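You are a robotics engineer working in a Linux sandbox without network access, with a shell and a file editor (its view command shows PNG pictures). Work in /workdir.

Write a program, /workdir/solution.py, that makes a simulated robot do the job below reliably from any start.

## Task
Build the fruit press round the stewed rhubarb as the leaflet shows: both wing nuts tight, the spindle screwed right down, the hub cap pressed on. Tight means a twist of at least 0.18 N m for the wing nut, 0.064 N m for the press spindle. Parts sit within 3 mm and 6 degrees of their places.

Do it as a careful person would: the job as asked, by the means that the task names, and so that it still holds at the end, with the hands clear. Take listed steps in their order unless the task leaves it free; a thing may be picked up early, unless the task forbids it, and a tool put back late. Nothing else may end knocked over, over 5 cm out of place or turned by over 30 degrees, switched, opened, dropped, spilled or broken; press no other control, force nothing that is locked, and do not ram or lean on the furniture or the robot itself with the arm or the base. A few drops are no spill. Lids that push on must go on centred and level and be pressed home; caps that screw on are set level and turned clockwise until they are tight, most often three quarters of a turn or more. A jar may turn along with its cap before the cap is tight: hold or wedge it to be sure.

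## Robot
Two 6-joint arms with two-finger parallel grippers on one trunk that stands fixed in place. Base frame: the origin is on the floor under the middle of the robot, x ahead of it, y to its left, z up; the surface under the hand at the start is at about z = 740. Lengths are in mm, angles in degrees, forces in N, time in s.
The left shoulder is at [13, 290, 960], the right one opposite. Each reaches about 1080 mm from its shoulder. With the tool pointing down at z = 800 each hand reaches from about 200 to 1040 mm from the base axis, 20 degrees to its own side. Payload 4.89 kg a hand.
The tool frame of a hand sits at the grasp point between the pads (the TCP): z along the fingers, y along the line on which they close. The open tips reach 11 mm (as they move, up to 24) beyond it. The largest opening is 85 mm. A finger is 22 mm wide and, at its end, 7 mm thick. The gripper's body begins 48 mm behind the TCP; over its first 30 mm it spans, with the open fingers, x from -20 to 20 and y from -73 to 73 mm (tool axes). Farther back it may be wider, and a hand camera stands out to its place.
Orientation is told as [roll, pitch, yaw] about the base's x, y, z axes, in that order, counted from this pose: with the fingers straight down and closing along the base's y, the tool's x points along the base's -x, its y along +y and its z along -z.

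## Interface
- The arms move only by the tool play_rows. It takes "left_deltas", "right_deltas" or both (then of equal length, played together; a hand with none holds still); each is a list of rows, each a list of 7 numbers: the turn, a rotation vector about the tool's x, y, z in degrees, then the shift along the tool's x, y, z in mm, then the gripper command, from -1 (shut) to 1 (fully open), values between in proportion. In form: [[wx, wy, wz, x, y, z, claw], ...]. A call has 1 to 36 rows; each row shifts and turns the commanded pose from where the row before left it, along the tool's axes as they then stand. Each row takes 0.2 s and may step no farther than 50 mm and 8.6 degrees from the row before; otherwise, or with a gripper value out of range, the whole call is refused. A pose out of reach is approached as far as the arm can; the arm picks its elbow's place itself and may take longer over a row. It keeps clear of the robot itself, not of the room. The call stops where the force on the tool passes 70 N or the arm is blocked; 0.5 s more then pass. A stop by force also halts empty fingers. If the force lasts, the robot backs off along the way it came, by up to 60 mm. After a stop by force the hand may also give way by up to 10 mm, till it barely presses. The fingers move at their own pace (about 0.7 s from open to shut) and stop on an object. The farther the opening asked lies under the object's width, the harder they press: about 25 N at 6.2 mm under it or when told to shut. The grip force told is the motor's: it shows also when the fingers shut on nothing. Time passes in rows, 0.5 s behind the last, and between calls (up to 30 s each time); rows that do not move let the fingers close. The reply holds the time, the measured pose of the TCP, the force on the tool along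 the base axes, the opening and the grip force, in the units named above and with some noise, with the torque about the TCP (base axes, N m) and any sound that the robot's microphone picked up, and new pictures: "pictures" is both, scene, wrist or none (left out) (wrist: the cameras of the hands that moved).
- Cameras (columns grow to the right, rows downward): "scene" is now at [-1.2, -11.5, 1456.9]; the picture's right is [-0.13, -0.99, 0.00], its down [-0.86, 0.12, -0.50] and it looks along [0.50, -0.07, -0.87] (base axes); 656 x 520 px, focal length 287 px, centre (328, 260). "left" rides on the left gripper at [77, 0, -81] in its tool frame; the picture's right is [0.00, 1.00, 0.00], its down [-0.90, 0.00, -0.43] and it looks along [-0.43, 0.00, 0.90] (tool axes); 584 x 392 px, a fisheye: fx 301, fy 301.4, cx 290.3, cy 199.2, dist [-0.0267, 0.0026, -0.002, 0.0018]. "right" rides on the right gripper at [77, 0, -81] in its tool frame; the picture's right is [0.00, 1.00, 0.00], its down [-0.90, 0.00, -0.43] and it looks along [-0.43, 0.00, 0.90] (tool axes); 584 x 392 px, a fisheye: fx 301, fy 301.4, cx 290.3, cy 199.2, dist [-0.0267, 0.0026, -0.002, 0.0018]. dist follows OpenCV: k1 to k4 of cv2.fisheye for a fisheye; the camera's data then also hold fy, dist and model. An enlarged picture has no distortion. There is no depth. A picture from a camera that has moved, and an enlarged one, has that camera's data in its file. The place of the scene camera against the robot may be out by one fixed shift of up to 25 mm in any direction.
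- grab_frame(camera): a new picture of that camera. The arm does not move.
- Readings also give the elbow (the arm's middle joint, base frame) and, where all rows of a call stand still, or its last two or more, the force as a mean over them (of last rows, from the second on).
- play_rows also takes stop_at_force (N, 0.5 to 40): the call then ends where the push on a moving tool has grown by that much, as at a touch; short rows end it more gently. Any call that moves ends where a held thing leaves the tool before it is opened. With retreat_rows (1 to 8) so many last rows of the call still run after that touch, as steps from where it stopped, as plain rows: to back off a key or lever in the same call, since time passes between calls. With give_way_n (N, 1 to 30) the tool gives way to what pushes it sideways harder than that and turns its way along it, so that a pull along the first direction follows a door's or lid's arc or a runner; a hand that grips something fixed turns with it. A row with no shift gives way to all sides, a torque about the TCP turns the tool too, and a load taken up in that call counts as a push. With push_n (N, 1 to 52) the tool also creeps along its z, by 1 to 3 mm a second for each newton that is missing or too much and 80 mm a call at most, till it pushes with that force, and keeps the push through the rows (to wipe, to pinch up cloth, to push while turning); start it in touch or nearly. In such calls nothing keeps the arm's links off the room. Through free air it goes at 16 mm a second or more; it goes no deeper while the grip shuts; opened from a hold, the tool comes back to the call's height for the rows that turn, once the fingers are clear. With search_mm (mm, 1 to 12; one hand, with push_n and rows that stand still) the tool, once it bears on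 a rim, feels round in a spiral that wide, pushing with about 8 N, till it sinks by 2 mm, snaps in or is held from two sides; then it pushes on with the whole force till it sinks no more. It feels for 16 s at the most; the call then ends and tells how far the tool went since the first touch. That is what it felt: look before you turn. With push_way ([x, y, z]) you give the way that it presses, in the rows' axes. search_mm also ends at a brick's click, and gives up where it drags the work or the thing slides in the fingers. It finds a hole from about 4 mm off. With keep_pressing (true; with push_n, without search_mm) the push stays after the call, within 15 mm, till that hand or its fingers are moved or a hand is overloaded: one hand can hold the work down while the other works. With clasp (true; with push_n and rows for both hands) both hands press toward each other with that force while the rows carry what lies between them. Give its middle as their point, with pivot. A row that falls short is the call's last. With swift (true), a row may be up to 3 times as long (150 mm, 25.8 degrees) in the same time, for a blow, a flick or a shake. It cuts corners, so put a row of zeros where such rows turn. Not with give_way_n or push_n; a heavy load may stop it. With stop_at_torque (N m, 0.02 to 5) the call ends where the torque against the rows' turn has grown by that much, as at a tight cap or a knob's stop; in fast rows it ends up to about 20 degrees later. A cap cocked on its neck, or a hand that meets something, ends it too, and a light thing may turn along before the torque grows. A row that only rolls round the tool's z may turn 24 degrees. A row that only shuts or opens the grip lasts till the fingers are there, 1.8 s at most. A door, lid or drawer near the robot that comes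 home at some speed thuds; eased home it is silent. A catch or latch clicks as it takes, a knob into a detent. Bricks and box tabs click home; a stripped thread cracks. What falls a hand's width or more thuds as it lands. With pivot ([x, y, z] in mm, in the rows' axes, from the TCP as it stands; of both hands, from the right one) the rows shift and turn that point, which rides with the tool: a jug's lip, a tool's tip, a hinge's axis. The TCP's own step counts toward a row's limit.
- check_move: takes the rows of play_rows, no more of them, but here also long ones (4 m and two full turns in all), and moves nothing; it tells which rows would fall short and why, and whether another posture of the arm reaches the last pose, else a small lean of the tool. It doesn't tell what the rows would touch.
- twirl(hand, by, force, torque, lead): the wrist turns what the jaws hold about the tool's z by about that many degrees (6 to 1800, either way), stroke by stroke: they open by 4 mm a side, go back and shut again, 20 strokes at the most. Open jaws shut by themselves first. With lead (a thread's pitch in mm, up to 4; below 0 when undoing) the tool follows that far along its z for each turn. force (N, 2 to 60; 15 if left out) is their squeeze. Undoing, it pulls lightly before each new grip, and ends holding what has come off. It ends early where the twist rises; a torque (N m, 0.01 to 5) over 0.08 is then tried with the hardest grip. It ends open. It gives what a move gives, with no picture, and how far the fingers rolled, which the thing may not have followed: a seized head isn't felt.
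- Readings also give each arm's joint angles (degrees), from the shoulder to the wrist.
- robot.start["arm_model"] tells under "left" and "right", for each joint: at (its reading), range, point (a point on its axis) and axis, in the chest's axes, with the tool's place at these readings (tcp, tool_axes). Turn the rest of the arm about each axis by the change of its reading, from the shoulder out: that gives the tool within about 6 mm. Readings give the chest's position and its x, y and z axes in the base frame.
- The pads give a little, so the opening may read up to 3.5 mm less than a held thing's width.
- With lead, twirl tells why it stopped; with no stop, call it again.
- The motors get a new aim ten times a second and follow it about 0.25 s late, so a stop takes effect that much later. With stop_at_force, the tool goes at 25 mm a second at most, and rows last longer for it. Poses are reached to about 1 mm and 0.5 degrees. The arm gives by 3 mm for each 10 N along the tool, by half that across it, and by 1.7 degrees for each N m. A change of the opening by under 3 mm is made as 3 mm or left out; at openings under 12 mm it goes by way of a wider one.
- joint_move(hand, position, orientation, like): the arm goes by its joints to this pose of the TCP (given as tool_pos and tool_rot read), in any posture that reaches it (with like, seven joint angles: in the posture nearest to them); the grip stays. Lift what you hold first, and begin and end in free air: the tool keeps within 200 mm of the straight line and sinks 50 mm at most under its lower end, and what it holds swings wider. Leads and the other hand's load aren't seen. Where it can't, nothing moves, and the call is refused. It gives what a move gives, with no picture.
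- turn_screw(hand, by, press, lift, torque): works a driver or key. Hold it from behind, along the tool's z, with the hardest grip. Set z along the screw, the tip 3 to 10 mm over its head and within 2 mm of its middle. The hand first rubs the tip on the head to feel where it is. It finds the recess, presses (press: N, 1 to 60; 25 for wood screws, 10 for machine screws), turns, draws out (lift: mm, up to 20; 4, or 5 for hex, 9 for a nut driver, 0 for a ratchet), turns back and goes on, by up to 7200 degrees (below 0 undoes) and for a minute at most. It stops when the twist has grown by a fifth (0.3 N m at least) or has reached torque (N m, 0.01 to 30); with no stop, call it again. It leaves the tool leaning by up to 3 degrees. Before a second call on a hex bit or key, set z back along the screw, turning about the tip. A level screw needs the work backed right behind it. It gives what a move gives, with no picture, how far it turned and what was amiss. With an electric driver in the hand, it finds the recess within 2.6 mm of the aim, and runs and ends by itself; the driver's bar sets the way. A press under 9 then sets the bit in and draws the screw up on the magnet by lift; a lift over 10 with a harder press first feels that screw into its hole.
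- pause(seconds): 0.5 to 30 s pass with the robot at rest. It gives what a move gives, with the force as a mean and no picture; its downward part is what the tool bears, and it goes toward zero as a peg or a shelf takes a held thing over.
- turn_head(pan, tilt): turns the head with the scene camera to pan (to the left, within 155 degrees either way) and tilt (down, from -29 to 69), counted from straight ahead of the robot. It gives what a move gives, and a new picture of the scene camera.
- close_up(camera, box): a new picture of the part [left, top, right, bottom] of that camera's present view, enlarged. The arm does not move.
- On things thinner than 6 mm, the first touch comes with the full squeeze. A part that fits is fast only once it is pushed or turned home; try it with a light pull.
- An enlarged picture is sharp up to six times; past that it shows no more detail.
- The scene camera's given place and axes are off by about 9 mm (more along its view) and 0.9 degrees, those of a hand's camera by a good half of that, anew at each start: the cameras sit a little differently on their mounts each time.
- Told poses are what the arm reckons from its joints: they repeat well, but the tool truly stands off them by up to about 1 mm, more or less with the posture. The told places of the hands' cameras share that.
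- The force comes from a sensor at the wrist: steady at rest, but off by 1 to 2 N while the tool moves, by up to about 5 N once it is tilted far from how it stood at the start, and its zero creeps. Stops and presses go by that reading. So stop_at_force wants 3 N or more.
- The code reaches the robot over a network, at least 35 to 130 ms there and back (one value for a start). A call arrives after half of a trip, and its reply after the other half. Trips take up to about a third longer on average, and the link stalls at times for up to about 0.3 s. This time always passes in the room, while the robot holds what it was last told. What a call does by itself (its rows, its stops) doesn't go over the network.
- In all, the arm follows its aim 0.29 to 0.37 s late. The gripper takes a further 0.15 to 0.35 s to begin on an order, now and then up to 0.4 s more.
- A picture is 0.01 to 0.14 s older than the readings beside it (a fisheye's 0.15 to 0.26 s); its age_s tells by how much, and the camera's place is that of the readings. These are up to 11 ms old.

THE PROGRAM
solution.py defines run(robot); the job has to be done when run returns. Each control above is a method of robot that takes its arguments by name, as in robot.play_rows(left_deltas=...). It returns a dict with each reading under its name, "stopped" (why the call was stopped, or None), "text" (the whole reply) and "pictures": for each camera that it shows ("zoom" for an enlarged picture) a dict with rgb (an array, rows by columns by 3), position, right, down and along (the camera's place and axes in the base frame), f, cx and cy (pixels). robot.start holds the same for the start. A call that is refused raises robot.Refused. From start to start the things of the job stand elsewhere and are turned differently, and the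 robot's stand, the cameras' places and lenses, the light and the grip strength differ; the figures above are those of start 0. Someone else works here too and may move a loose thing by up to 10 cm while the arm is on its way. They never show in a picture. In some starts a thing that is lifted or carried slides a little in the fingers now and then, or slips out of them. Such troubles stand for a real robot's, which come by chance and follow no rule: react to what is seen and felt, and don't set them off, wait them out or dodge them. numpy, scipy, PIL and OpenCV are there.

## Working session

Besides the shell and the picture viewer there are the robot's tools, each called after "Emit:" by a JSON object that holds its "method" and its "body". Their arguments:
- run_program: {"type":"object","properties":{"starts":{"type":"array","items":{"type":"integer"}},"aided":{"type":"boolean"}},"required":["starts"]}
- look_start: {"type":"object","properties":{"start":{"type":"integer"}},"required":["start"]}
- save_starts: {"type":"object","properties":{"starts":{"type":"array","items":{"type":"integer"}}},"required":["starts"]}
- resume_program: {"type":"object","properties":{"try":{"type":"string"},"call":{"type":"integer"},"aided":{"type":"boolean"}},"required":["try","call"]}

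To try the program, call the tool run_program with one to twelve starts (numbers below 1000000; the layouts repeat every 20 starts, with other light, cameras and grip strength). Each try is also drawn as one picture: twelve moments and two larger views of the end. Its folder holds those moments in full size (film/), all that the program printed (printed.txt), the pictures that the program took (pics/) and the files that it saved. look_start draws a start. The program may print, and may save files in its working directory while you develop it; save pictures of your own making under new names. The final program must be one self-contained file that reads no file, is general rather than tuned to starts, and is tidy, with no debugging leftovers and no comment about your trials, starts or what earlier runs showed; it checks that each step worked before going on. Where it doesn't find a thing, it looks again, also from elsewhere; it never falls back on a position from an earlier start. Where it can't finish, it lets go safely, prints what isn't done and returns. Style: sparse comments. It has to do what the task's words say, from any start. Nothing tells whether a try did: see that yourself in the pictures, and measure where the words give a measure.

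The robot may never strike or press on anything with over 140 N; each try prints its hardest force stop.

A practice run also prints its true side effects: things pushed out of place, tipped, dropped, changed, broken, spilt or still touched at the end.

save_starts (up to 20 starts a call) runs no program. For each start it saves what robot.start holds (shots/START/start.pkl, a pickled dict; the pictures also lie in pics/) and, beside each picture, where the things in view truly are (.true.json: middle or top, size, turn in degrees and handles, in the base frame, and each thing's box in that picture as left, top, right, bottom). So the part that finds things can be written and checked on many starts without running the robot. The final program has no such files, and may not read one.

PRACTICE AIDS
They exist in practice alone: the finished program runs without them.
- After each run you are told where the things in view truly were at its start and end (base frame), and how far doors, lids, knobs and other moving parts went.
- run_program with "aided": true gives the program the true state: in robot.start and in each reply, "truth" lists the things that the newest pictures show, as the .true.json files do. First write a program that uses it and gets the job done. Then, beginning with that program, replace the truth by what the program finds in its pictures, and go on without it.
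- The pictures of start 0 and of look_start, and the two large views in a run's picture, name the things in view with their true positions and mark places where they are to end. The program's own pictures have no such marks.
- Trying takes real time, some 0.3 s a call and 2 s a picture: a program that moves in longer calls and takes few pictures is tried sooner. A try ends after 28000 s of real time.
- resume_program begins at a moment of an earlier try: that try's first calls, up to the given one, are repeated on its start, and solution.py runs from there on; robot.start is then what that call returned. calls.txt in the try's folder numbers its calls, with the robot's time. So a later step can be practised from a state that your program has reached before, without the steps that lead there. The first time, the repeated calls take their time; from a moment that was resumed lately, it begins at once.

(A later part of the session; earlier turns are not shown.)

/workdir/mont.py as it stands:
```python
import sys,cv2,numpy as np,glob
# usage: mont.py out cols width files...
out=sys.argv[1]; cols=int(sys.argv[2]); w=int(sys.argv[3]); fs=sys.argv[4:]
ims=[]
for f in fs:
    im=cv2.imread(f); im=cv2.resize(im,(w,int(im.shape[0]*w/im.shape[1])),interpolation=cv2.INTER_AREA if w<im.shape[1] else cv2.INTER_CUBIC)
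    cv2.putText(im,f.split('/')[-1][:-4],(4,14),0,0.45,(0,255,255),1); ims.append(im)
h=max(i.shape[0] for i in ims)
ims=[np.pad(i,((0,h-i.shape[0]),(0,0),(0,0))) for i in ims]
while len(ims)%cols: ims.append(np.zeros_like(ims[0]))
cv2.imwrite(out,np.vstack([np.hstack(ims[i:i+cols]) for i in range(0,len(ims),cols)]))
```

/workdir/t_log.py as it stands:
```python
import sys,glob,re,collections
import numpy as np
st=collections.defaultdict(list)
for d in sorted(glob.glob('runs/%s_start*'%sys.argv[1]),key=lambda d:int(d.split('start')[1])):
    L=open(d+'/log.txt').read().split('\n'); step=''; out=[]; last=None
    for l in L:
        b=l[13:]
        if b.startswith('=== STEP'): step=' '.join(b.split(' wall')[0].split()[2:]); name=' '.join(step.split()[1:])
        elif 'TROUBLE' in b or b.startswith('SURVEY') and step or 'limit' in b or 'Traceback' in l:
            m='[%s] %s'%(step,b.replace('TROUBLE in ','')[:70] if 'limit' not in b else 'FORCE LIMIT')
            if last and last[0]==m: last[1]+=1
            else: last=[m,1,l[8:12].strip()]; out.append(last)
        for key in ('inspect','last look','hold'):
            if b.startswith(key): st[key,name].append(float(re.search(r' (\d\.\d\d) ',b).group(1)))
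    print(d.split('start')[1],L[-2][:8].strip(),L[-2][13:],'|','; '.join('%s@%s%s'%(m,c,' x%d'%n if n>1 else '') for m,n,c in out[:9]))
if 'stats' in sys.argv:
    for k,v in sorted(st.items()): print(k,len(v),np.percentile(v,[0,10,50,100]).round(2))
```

Emit:
{"method": "run_program", "body": {"starts": [120,123,125,126,127,128,129,133,135,137,138,134]}}

```text
start 120: the program ran to its end; ended at 1645 s after 974 calls; force stops 0; side effects: none; picture: runs/020_start120/film.png
truly, at the start (base frame, mm): juice pan middle [315.0, 165.0, 761.0], turned -90.0 degrees; press basket middle [491.0, 153.0, 786.0], turned -136.0 degrees; half-round board middle [305.0, 299.0, 764.0], turned 0.0 degrees; pressing block middle [375.0, -501.0, 755.0], turned -51.0 degrees; spacer collar middle [242.0, -468.0, 761.0], turned -32.0 degrees; thick washer middle [395.0, -230.0, 758.0], turned -90.0 degrees; half-round board middle [503.0, 315.0, 764.0], turned -82.0 degrees; pressing block middle [226.0, -369.0, 759.0], turned 177.0 degrees; spacer collar middle [295.0, -430.0, 761.0], turned 123.0 degrees; thick washer middle [395.0, -290.0, 758.0], turned -90.0 degrees; pressure pad middle [254.0, -248.0, 756.0], turned 121.0 degrees; cross beam middle [500.0, -60.0, 759.0], turned -90.0 degrees; hand wheel middle [485.0, -340.0, 759.0], turned -90.0 degrees; wing nut middle [361.0, -373.0, 757.0], turned -136.0 degrees; wing nut middle [400.0, -425.0, 760.0], turned -90.0 degrees; press spindle middle [452.0, -212.0, 763.0], turned 49.0 degrees
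truly, at the end (base frame, mm): juice pan middle [341.0, -61.0, 785.0], turned -150.0 degrees; press basket middle [342.0, -60.0, 814.0], turned -70.0 degrees; half-round board middle [364.0, -60.0, 837.0], turned -90.0 degrees; pressing block middle [339.0, -80.0, 863.0], turned 89.0 degrees; spacer collar middle [339.0, -160.0, 887.0], turned 88.0 degrees; thick washer middle [341.0, 41.0, 920.0], turned -60.0 degrees; half-round board middle [317.0, -61.0, 837.0], turned 90.0 degrees; pressing block middle [341.0, -41.0, 863.0], turned -90.0 degrees; spacer collar middle [341.0, 40.0, 887.0], turned -163.0 degrees; thick washer middle [340.0, -160.0, 920.0], turned -76.0 degrees; pressure pad middle [340.0, -59.0, 880.0], turned 61.0 degrees; cross beam middle [340.0, -60.0, 909.0], turned -90.0 degrees; hand wheel middle [340.0, -60.0, 964.0], turned -30.0 degrees; wing nut middle [340.0, 40.0, 933.0], turned 59.0 degrees; wing nut middle [340.0, -160.0, 933.0], turned -140.0 degrees; press spindle middle [340.0, -60.0, 936.0], turned 34.0 degrees

start 123: the program ran to its end; ended at 1901 s after 1157 calls; force stops 0; side effects: none; picture: runs/020_start123/film.png
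truly, at the start (base frame, mm): juice pan middle [615.0, 165.0, 761.0], turned -90.0 degrees; press basket middle [780.0, 165.0, 786.0], turned -90.0 degrees; half-round board middle [605.0, 299.0, 764.0], turned 0.0 degrees; pressing block middle [528.0, -226.0, 759.0], turned 101.0 degrees; spacer collar middle [555.0, -493.0, 752.0], turned 82.0 degrees; thick washer middle [695.0, -230.0, 758.0], turned -90.0 degrees; half-round board middle [711.0, 316.0, 764.0], turned -108.0 degrees; pressing block middle [538.0, -328.0, 759.0], turned -67.0 degrees; spacer collar middle [614.0, -363.0, 761.0], turned -160.0 degrees; thick washer middle [695.0, -290.0, 758.0], turned -90.0 degrees; pressure pad middle [797.0, -502.0, 747.0], turned -65.0 degrees; cross beam middle [800.0, -60.0, 759.0], turned -90.0 degrees; hand wheel middle [811.0, -338.0, 759.0], turned -7.0 degrees; wing nut middle [625.0, -284.0, 757.0], turned -127.0 degrees; wing nut middle [621.0, -433.0, 757.0], turned -80.0 degrees; press spindle middle [750.0, -236.0, 764.0], turned 57.0 degrees
truly, at the end (base frame, mm): juice pan middle [640.0, -61.0, 785.0], turned -151.0 degrees; press basket middle [639.0, -60.0, 814.0], turned -50.0 degrees; half-round board middle [664.0, -60.0, 837.0], turned -90.0 degrees; pressing block middle [640.0, -39.0, 863.0], turned 90.0 degrees; spacer collar middle [640.0, -159.0, 887.0], turned 113.0 degrees; thick washer middle [640.0, 41.0, 920.0], turned -75.0 degrees; half-round board middle [617.0, -61.0, 837.0], turned 91.0 degrees; pressing block middle [639.0, -79.0, 863.0], turned 90.0 degrees; spacer collar middle [640.0, 40.0, 887.0], turned -118.0 degrees; thick washer middle [639.0, -160.0, 920.0], turned -75.0 degrees; pressure pad middle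 [639.0, -59.0, 880.0], turned -34.0 degrees; cross beam middle [640.0, -59.0, 909.0], turned -90.0 degrees; hand wheel middle [640.0, -59.0, 964.0], turned 29.0 degrees; wing nut middle [640.0, 40.0, 933.0], turned -131.0 degrees; wing nut middle [640.0, -160.0, 933.0], turned -151.0 degrees; press spindle middle [640.0, -59.0, 936.0], turned 29.0 degrees

start 125: the program ran to its end; ended at 1747 s after 997 calls; force stops 0; side effects: none; picture: runs/020_start125/film.png
truly, at the start (base frame, mm): juice pan middle [426.0, 161.0, 761.0], turned 100.0 degrees; press basket middle [580.0, 165.0, 786.0], turned -90.0 degrees; half-round board middle [493.0, 312.0, 764.0], turned 93.0 degrees; pressing block middle [347.0, -233.0, 759.0], turned 135.0 degrees; spacer collar middle [403.0, -497.0, 750.0], turned 170.0 degrees; thick washer middle [495.0, -230.0, 758.0], turned -90.0 degrees; half-round board middle [592.0, 318.0, 764.0], turned -72.0 degrees; pressing block middle [358.0, -441.0, 759.0], turned 4.0 degrees; spacer collar middle [575.0, -450.0, 761.0], turned 157.0 degrees; thick washer middle [495.0, -290.0, 758.0], turned -90.0 degrees; pressure pad middle [378.0, -329.0, 756.0], turned 94.0 degrees; cross beam middle [616.0, -44.0, 759.0], turned 106.0 degrees; hand wheel middle [585.0, -340.0, 759.0], turned -90.0 degrees; wing nut middle [456.0, -346.0, 757.0], turned 146.0 degrees; wing nut middle [478.0, -443.0, 757.0], turned -155.0 degrees; press spindle middle [553.0, -224.0, 764.0], turned 68.0 degrees
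truly, at the end (base frame, mm): juice pan middle [442.0, -60.0, 785.0], turned 30.0 degrees; press basket middle [441.0, -60.0, 814.0], turned -30.0 degrees; half-round board middle [464.0, -60.0, 837.0], turned -90.0 degrees; pressing block middle [440.0, -39.0, 863.0], turned 89.0 degrees; spacer collar middle [441.0, -160.0, 887.0], turned 52.0 degrees; thick washer middle [441.0, 40.0, 920.0], turned -60.0 degrees; half-round board middle [418.0, -60.0, 837.0], turned 90.0 degrees; pressing block middle [440.0, -79.0, 863.0], turned 90.0 degrees; spacer collar middle [440.0, 41.0, 887.0], turned -144.0 degrees; thick washer middle [441.0, -160.0, 920.0], turned -91.0 degrees; pressure pad middle [441.0, -59.0, 880.0], turned 124.0 degrees; cross beam middle [441.0, -60.0, 909.0], turned 90.0 degrees; hand wheel middle [440.0, -59.0, 964.0], turned -30.0 degrees; wing nut middle [440.0, 40.0, 933.0], turned 59.0 degrees; wing nut middle [481.0, -442.0, 757.0], turned -155.0 degrees; press spindle middle [441.0, -60.0, 936.0], turned 115.0 degrees
skipped wing nut there is no way to grip the wing nut

start 126: the program ran to its end; ended at 2061 s after 1215 calls; force stops 0; side effects: none; picture: runs/020_start126/film.png
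truly, at the start (base frame, mm): juice pan middle [438.0, 267.0, 761.0], turned -168.0 degrees; press basket middle [630.0, 265.0, 786.0], turned -90.0 degrees; half-round board middle [455.0, 398.0, 764.0], turned 0.0 degrees; pressing block middle [396.0, -152.0, 759.0], turned -91.0 degrees; spacer collar middle [380.0, -316.0, 761.0], turned -29.0 degrees; thick washer middle [545.0, -130.0, 758.0], turned -90.0 degrees; half-round board middle [585.0, 398.0, 764.0], turned 0.0 degrees; pressing block middle [457.0, -225.0, 759.0], turned -144.0 degrees; spacer collar middle [637.0, -404.0, 752.0], turned 168.0 degrees; thick washer middle [545.0, -190.0, 758.0], turned -90.0 degrees; pressure pad middle [413.0, -401.0, 747.0], turned 126.0 degrees; cross beam middle [650.0, 40.0, 759.0], turned -90.0 degrees; hand wheel middle [635.0, -240.0, 759.0], turned -90.0 degrees; wing nut middle [543.0, -277.0, 757.0], turned 2.0 degrees; wing nut middle [533.0, -397.0, 748.0], turned -114.0 degrees; press spindle middle [677.0, -150.0, 764.0], turned -32.0 degrees
truly, at the end (base frame, mm): juice pan middle [490.0, 40.0, 785.0], turned -89.0 degrees; press basket middle [491.0, 40.0, 814.0], turned -70.0 degrees; half-round board middle [514.0, 41.0, 837.0], turned -90.0 degrees; pressing block middle [491.0, 61.0, 863.0], turned -89.0 degrees; spacer collar middle [490.0, 141.0, 887.0], turned 16.0 degrees; thick washer middle [491.0, 141.0, 920.0], turned -60.0 degrees; half-round board middle [467.0, 40.0, 837.0], turned 90.0 degrees; pressing block middle [490.0, 21.0, 863.0], turned -90.0 degrees; spacer collar middle [490.0, -59.0, 887.0], turned -147.0 degrees; thick washer middle [490.0, -59.0, 920.0], turned -80.0 degrees; pressure pad middle [491.0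, 42.0, 880.0], turned 126.0 degrees; cross beam middle [490.0, 40.0, 909.0], turned -90.0 degrees; hand wheel middle [490.0, 40.0, 964.0], turned -30.0 degrees; wing nut middle [490.0, 140.0, 933.0], turned 59.0 degrees; wing nut middle [490.0, -60.0, 933.0], turned -131.0 degrees; press spindle middle [490.0, 40.0, 936.0], turned 127.0 degrees

start 127: the program ran to its end; ended at 1900 s after 1118 calls; force stops 0; side effects: none; picture: runs/020_start127/film.png
truly, at the start (base frame, mm): juice pan middle [303.0, 216.0, 761.0], turned -172.0 degrees; press basket middle [480.0, 215.0, 786.0], turned -90.0 degrees; half-round board middle [382.0, 362.0, 764.0], turned -142.0 degrees; pressing block middle [319.0, -232.0, 759.0], turned 109.0 degrees; spacer collar middle [201.0, -138.0, 750.0], turned -90.0 degrees; thick washer middle [395.0, -180.0, 758.0], turned -90.0 degrees; half-round board middle [493.0, 334.0, 764.0], turned 118.0 degrees; pressing block middle [271.0, -419.0, 759.0], turned -90.0 degrees; spacer collar middle [357.0, -347.0, 761.0], turned 92.0 degrees; thick washer middle [395.0, -240.0, 758.0], turned -90.0 degrees; pressure pad middle [226.0, -256.0, 756.0], turned -155.0 degrees; cross beam middle [504.0, 17.0, 759.0], turned -111.0 degrees; hand wheel middle [514.0, -311.0, 759.0], turned -161.0 degrees; wing nut middle [409.0, -323.0, 757.0], turned -42.0 degrees; wing nut middle [341.0, -444.0, 748.0], turned -90.0 degrees; press spindle middle [482.0, -233.0, 764.0], turned -17.0 degrees
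truly, at the end (base frame, mm): juice pan middle [340.0, -10.0, 785.0], turned 150.0 degrees; press basket middle [341.0, -9.0, 814.0], turned -30.0 degrees; half-round board middle [364.0, -10.0, 837.0], turned -90.0 degrees; pressing block middle [341.0, 11.0, 863.0], turned 90.0 degrees; spacer collar middle [341.0, 91.0, 887.0], turned 24.0 degrees; thick washer middle [340.0, 90.0, 920.0], turned -60.0 degrees; half-round board middle [317.0, -10.0, 837.0], turned 90.0 degrees; pressing block middle [340.0, -30.0, 863.0], turned 90.0 degrees; spacer collar middle [340.0, -110.0, 887.0], turned 137.0 degrees; thick washer middle [340.0, -110.0, 920.0], turned -75.0 degrees; pressure pad middle [341.0, -10.0, 880.0], turned -124.0 degrees; cross beam middle [340.0, -10.0, 909.0], turned -90.0 degrees; hand wheel middle [340.0, -9.0, 964.0], turned -90.0 degrees; wing nut middle [340.0, 90.0, 933.0], turned 70.0 degrees; wing nut middle [340.0, -110.0, 933.0], turned -129.0 degrees; press spindle middle [340.0, -10.0, 936.0], turned 7.0 degrees

start 128: the program ran to its end; ended at 1783 s after 988 calls; force stops 0; side effects: none; picture: runs/020_start128/film.png
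truly, at the start (base frame, mm): juice pan middle [415.0, 215.0, 761.0], turned -90.0 degrees; press basket middle [563.0, 184.0, 786.0], turned -85.0 degrees; half-round board middle [408.0, 363.0, 764.0], turned -146.0 degrees; pressing block middle [458.0, -432.0, 757.0], turned 174.0 degrees; spacer collar middle [353.0, -178.0, 761.0], turned -48.0 degrees; thick washer middle [495.0, -180.0, 758.0], turned -90.0 degrees; half-round board middle [621.0, 337.0, 764.0], turned -22.0 degrees; pressing block middle [399.0, -311.0, 759.0], turned 82.0 degrees; spacer collar middle [320.0, -447.0, 750.0], turned -3.0 degrees; thick washer middle [495.0, -240.0, 758.0], turned -90.0 degrees; pressure pad middle [395.0, -413.0, 756.0], turned -18.0 degrees; cross beam middle [600.0, -10.0, 759.0], turned -90.0 degrees; hand wheel middle [585.0, -290.0, 759.0], turned -90.0 degrees; wing nut middle [486.0, -290.0, 757.0], turned 8.0 degrees; wing nut middle [550.0, -444.0, 748.0], turned -109.0 degrees; press spindle middle [590.0, -190.0, 797.0], turned -90.0 degrees
truly, at the end (base frame, mm): juice pan middle [441.0, -10.0, 785.0], turned -150.0 degrees; press basket middle [441.0, -10.0, 814.0], turned -50.0 degrees; half-round board middle [464.0, -9.0, 837.0], turned -90.0 degrees; pressing block middle [440.0, -30.0, 863.0], turned -90.0 degrees; spacer collar middle [440.0, 91.0, 887.0], turned -18.0 degrees; thick washer middle [440.0, 90.0, 920.0], turned -60.0 degrees; half-round board middle [418.0, -10.0, 837.0], turned 91.0 degrees; pressing block middle [439.0, 10.0, 863.0], turned 90.0 degrees; thick washer middle [440.0, -110.0, 920.0], turned -75.0 degrees; pressure pad middle [441.0, -9.0, 880.0], turned -18.0 degrees; cross beam middle [440.0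, -10.0, 909.0], turned -90.0 degrees; hand wheel middle [440.0, -9.0, 964.0], turned -29.0 degrees; wing nut middle [440.0, 90.0, 933.0], turned -119.0 degrees; wing nut middle [440.0, -110.0, 933.0], turned -139.0 degrees; press spindle middle [440.0, -10.0, 936.0], turned 133.0 degrees; hub cap middle [440.0, -10.0, 984.0], turned 107.0 degrees

start 129: the program ran to its end; ended at 1802 s after 1084 calls; force stops 0; side effects: none; picture: runs/020_start129/film.png
truly, at the start (base frame, mm): juice pan middle [315.0, 115.0, 761.0], turned -90.0 degrees; press basket middle [480.0, 115.0, 786.0], turned -90.0 degrees; half-round board middle [305.0, 249.0, 764.0], turned 0.0 degrees; pressing block middle [244.0, -276.0, 759.0], turned -59.0 degrees; spacer collar middle [227.0, -483.0, 761.0], turned 172.0 degrees; thick washer middle [395.0, -280.0, 758.0], turned -90.0 degrees; half-round board middle [538.0, 222.0, 764.0], turned -171.0 degrees; pressing block middle [307.0, -390.0, 759.0], turned 12.0 degrees; spacer collar middle [417.0, -461.0, 761.0], turned 167.0 degrees; thick washer middle [395.0, -340.0, 758.0], turned -90.0 degrees; pressure pad middle [338.0, -550.0, 747.0], turned -71.0 degrees; cross beam middle [500.0, -110.0, 759.0], turned -90.0 degrees; hand wheel middle [485.0, -390.0, 759.0], turned -90.0 degrees; wing nut middle [370.0, -405.0, 760.0], turned -90.0 degrees; wing nut middle [461.0, -547.0, 748.0], turned 85.0 degrees; press spindle middle [490.0, -290.0, 797.0], turned -90.0 degrees
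truly, at the end (base frame, mm): juice pan middle [340.0, -110.0, 785.0], turned -88.0 degrees; press basket middle [341.0, -111.0, 814.0], turned -150.0 degrees; half-round board middle [364.0, -110.0, 837.0], turned -90.0 degrees; pressing block middle [341.0, -90.0, 863.0], turned -90.0 degrees; spacer collar middle [340.0, -210.0, 887.0], turned -113.0 degrees; thick washer middle [340.0, -10.0, 920.0], turned -38.0 degrees; half-round board middle [317.0, -111.0, 837.0], turned 90.0 degrees; pressing block middle [340.0, -131.0, 863.0], turned 90.0 degrees; spacer collar middle [340.0, -10.0, 887.0], turned -133.0 degrees; thick washer middle [340.0, -209.0, 920.0], turned -79.0 degrees; pressure pad middle [340.0, -110.0, 880.0], turned -40.0 degrees; cross beam middle [340.0, -111.0, 909.0], turned -90.0 degrees; hand wheel middle [340.0, -110.0, 964.0], turned -91.0 degrees; wing nut middle [340.0, -10.0, 933.0], turned 61.0 degrees; wing nut middle [340.0, -210.0, 933.0], turned -151.0 degrees; press spindle middle [340.0, -111.0, 936.0], turned -55.0 degrees

start 133: the program ran to its end; ended at 1823 s after 1074 calls; force stops 0; side effects: none; picture: runs/020_start133/film.png
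truly, at the start (base frame, mm): juice pan middle [382.0, 209.0, 761.0], turned -85.0 degrees; press basket middle [580.0, 215.0, 786.0], turned -90.0 degrees; half-round board middle [405.0, 349.0, 764.0], turned 0.0 degrees; pressing block middle [326.0, -215.0, 759.0], turned -116.0 degrees; spacer collar middle [480.0, -309.0, 761.0], turned -69.0 degrees; thick washer middle [495.0, -180.0, 758.0], turned -90.0 degrees; half-round board middle [569.0, 342.0, 764.0], turned 38.0 degrees; pressing block middle [600.0, -445.0, 750.0], turned 80.0 degrees; spacer collar middle [333.0, -339.0, 761.0], turned 58.0 degrees; thick washer middle [495.0, -240.0, 758.0], turned -90.0 degrees; pressure pad middle [414.0, -439.0, 752.0], turned 34.0 degrees; cross beam middle [597.0, 19.0, 759.0], turned 98.0 degrees; hand wheel middle [585.0, -290.0, 759.0], turned -90.0 degrees; wing nut middle [387.0, -327.0, 757.0], turned 125.0 degrees; wing nut middle [493.0, -365.0, 757.0], turned -107.0 degrees; press spindle middle [542.0, -206.0, 764.0], turned 65.0 degrees
truly, at the end (base frame, mm): juice pan middle [440.0, -10.0, 785.0], turned -151.0 degrees; press basket middle [440.0, -9.0, 814.0], turned -50.0 degrees; half-round board middle [464.0, -11.0, 837.0], turned -90.0 degrees; pressing block middle [439.0, 10.0, 863.0], turned -90.0 degrees; spacer collar middle [441.0, 90.0, 887.0], turned -24.0 degrees; thick washer middle [440.0, 89.0, 920.0], turned -60.0 degrees; half-round board middle [416.0, -10.0, 837.0], turned 90.0 degrees; pressing block middle [440.0, -30.0, 863.0], turned 90.0 degrees; spacer collar middle [440.0, -110.0, 887.0], turned 132.0 degrees; thick washer middle [439.0, -110.0, 920.0], turned -84.0 degrees; pressure pad middle [440.0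, -9.0, 880.0], turned 109.0 degrees; cross beam middle [440.0, -9.0, 909.0], turned 90.0 degrees; hand wheel middle [440.0, -10.0, 964.0], turned -27.0 degrees; wing nut middle [440.0, 90.0, 933.0], turned -118.0 degrees; wing nut middle [440.0, -110.0, 933.0], turned -131.0 degrees; press spindle middle [440.0, -9.0, 936.0], turned 64.0 degrees

start 135: the program ran to its end; ended at 6405 s after 2568 calls; force stops 0; side effects: none; picture: runs/020_start135/film.png
truly, at the start (base frame, mm): juice pan middle [335.0, 232.0, 761.0], turned -177.0 degrees; press basket middle [561.0, 179.0, 786.0], turned -179.0 degrees; half-round board middle [468.0, 357.0, 764.0], turned -102.0 degrees; pressing block middle [277.0, -183.0, 759.0], turned 35.0 degrees; spacer collar middle [301.0, -379.0, 761.0], turned 95.0 degrees; thick washer middle [445.0, -180.0, 758.0], turned -90.0 degrees; half-round board middle [577.0, 344.0, 764.0], turned -19.0 degrees; pressing block middle [292.0, -283.0, 759.0], turned -65.0 degrees; spacer collar middle [490.0, -181.0, 761.0], turned -179.0 degrees; thick washer middle [445.0, -240.0, 758.0], turned -90.0 degrees; pressure pad middle [493.0, -450.0, 747.0], turned 145.0 degrees; cross beam middle [509.0, -38.0, 759.0], turned 89.0 degrees; hand wheel middle [535.0, -290.0, 759.0], turned -90.0 degrees; wing nut middle [412.0, -261.0, 757.0], turned -91.0 degrees; wing nut middle [463.0, -363.0, 757.0], turned -121.0 degrees; press spindle middle [558.0, -103.0, 764.0], turned -105.0 degrees
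truly, at the end (base frame, mm): juice pan middle [388.0, -11.0, 785.0], turned 151.0 degrees; press basket middle [390.0, -12.0, 814.0], turned -151.0 degrees; half-round board middle [412.0, -11.0, 837.0], turned -90.0 degrees; pressing block middle [389.0, 8.0, 863.0], turned 90.0 degrees; spacer collar middle [388.0, -111.0, 887.0], turned 129.0 degrees; thick washer middle [390.0, 90.0, 920.0], turned -76.0 degrees; half-round board middle [366.0, -11.0, 837.0], turned 90.0 degrees; pressing block middle [388.0, -31.0, 863.0], turned 89.0 degrees; spacer collar middle [390.0, 89.0, 887.0], turned -150.0 degrees; thick washer middle [389.0, -111.0, 928.0], turned -75.0 degrees; pressure pad middle [390.0, -12.0, 880.0], turned -155.0 degrees; cross beam middle [389.0, -11.0, 909.0], turned 90.0 degrees; hand wheel middle [535.0, -290.0, 759.0], turned -90.0 degrees; wing nut middle [412.0, -258.0, 757.0], turned -91.0 degrees; wing nut middle [462.0, -365.0, 757.0], turned -121.0 degrees; press spindle middle [555.0, -102.0, 764.0], turned 166.0 degrees
Stopped: the washer is not in sight
Not fitted: washer, wing nut, wing nut, spindle, hand wheel, hub cap

start 137: the program ran to its end; ended at 2608 s after 1536 calls; force stops 0; side effects: none; picture: runs/020_start137/film.png
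truly, at the start (base frame, mm): juice pan middle [465.0, 165.0, 761.0], turned -90.0 degrees; press basket middle [630.0, 165.0, 786.0], turned -90.0 degrees; half-round board middle [455.0, 298.0, 764.0], turned 0.0 degrees; pressing block middle [373.0, -236.0, 759.0], turned -29.0 degrees; spacer collar middle [465.0, -284.0, 761.0], turned -163.0 degrees; thick washer middle [545.0, -230.0, 758.0], turned -90.0 degrees; half-round board middle [599.0, 315.0, 764.0], turned 125.0 degrees; pressing block middle [562.0, -500.0, 750.0], turned -103.0 degrees; spacer collar middle [641.0, -380.0, 761.0], turned 98.0 degrees; thick washer middle [545.0, -290.0, 758.0], turned -90.0 degrees; pressure pad middle [381.0, -327.0, 756.0], turned 114.0 degrees; cross beam middle [650.0, -60.0, 759.0], turned -90.0 degrees; hand wheel middle [427.0, -495.0, 755.0], turned -89.0 degrees; wing nut middle [591.0, -316.0, 757.0], turned 87.0 degrees; wing nut middle [507.0, -339.0, 757.0], turned -76.0 degrees; press spindle middle [650.0, -278.0, 764.0], turned 26.0 degrees
truly, at the end (base frame, mm): juice pan middle [489.0, -59.0, 785.0], turned -28.0 degrees; press basket middle [489.0, -60.0, 814.0], turned -70.0 degrees; half-round board middle [514.0, -60.0, 837.0], turned -90.0 degrees; pressing block middle [490.0, -40.0, 863.0], turned -90.0 degrees; spacer collar middle [490.0, 40.0, 887.0], turned -133.0 degrees; thick washer middle [491.0, 40.0, 920.0], turned -60.0 degrees; half-round board middle [467.0, -60.0, 837.0], turned 89.0 degrees; pressing block middle [490.0, -81.0, 863.0], turned 90.0 degrees; spacer collar middle [490.0, -160.0, 887.0], turned 127.0 degrees; thick washer middle [490.0, -159.0, 920.0], turned -81.0 degrees; pressure pad middle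 [491.0, -60.0, 880.0], turned 144.0 degrees; cross beam middle [490.0, -60.0, 909.0], turned -90.0 degrees; hand wheel middle [490.0, -60.0, 964.0], turned -29.0 degrees; wing nut middle [490.0, -160.0, 933.0], turned -138.0 degrees; wing nut middle [490.0, 40.0, 933.0], turned -129.0 degrees; press spindle middle [490.0, -60.0, 936.0], turned -120.0 degrees

start 138: the program ran to its end; ended at 5906 s after 2700 calls; force stops 0; side effects: none; picture: runs/020_start138/film.png
truly, at the start (base frame, mm): juice pan middle [389.0, 210.0, 761.0], turned 169.0 degrees; press basket middle [583.0, 197.0, 786.0], turned 95.0 degrees; half-round board middle [407.0, 366.0, 764.0], turned -121.0 degrees; pressing block middle [429.0, -181.0, 759.0], turned 97.0 degrees; spacer collar middle [470.0, -451.0, 752.0], turned 19.0 degrees; thick washer middle [495.0, -180.0, 758.0], turned -90.0 degrees; half-round board middle [560.0, 360.0, 764.0], turned -32.0 degrees; pressing block middle [395.0, -240.0, 759.0], turned -90.0 degrees; spacer collar middle [353.0, -451.0, 752.0], turned 105.0 degrees; thick washer middle [495.0, -240.0, 758.0], turned -90.0 degrees; pressure pad middle [321.0, -372.0, 756.0], turned 117.0 degrees; cross beam middle [600.0, -10.0, 759.0], turned -90.0 degrees; hand wheel middle [608.0, -284.0, 759.0], turned -168.0 degrees; wing nut middle [455.0, -284.0, 757.0], turned 42.0 degrees; wing nut middle [527.0, -402.0, 757.0], turned -31.0 degrees; press spindle middle [600.0, -149.0, 764.0], turned 7.0 degrees
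truly, at the end (base frame, mm): juice pan middle [440.0, -10.0, 785.0], turned 90.0 degrees; press basket middle [441.0, -10.0, 814.0], turned 110.0 degrees; half-round board middle [464.0, -11.0, 837.0], turned -90.0 degrees; pressing block middle [440.0, 11.0, 863.0], turned 90.0 degrees; spacer collar middle [440.0, 90.0, 887.0], turned 80.0 degrees; thick washer middle [440.0, 90.0, 920.0], turned -60.0 degrees; half-round board middle [417.0, -10.0, 837.0], turned 90.0 degrees; pressing block middle [440.0, -30.0, 863.0], turned -90.0 degrees; thick washer middle [440.0, -110.0, 920.0], turned -75.0 degrees; pressure pad middle [440.0, -10.0, 880.0], turned 162.0 degrees; cross beam middle [440.0, -10.0, 909.0], turned -90.0 degrees; hand wheel middle [441.0, -10.0, 964.0], turned -90.0 degrees; wing nut middle [440.0, 90.0, 933.0], turned -118.0 degrees; wing nut middle [414.0, -431.0, 755.0], turned 88.0 degrees; press spindle middle [440.0, -10.0, 936.0], turned 19.0 degrees; hub cap middle [440.0, -10.0, 984.0], turned 91.0 degrees
skipped wing nut the wing nut is not in sight

start 134: the program ran to its end; ended at 1913 s after 1079 calls; force stops 0; side effects: none; picture: runs/020_start134/film.png
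truly, at the start (base frame, mm): juice pan middle [365.0, 115.0, 761.0], turned -90.0 degrees; press basket middle [544.0, 125.0, 786.0], turned 20.0 degrees; half-round board middle [355.0, 249.0, 764.0], turned 0.0 degrees; pressing block middle [284.0, -276.0, 759.0], turned 104.0 degrees; spacer collar middle [299.0, -498.0, 761.0], turned 136.0 degrees; thick washer middle [445.0, -280.0, 758.0], turned -90.0 degrees; half-round board middle [485.0, 249.0, 764.0], turned 0.0 degrees; pressing block middle [386.0, -472.0, 759.0], turned 103.0 degrees; spacer collar middle [278.0, -413.0, 761.0], turned 154.0 degrees; thick washer middle [445.0, -340.0, 758.0], turned -90.0 degrees; pressure pad middle [335.0, -407.0, 756.0], turned -90.0 degrees; cross beam middle [550.0, -110.0, 759.0], turned -90.0 degrees; hand wheel middle [535.0, -390.0, 759.0], turned -90.0 degrees; wing nut middle [442.0, -414.0, 757.0], turned 59.0 degrees; wing nut middle [381.0, -533.0, 749.0], turned 18.0 degrees; press spindle middle [495.0, -307.0, 764.0], turned 161.0 degrees
truly, at the end (base frame, mm): juice pan middle [391.0, -110.0, 785.0], turned -151.0 degrees; press basket middle [391.0, -109.0, 814.0], turned 50.0 degrees; half-round board middle [414.0, -110.0, 837.0], turned -90.0 degrees; pressing block middle [391.0, -90.0, 863.0], turned 90.0 degrees; spacer collar middle [390.0, -210.0, 887.0], turned -165.0 degrees; thick washer middle [390.0, -10.0, 920.0], turned -61.0 degrees; half-round board middle [367.0, -110.0, 837.0], turned 90.0 degrees; pressing block middle [389.0, -131.0, 863.0], turned 90.0 degrees; spacer collar middle [391.0, -10.0, 887.0], turned -85.0 degrees; thick washer middle [389.0, -210.0, 920.0], turned -75.0 degrees; pressure pad middle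 [390.0, -110.0, 880.0], turned 14.0 degrees; cross beam middle [390.0, -110.0, 909.0], turned -90.0 degrees; hand wheel middle [391.0, -110.0, 964.0], turned -90.0 degrees; wing nut middle [390.0, -10.0, 933.0], turned -120.0 degrees; wing nut middle [390.0, -210.0, 933.0], turned 30.0 degrees; press spindle middle [390.0, -110.0, 936.0], turned -154.0 degrees
```

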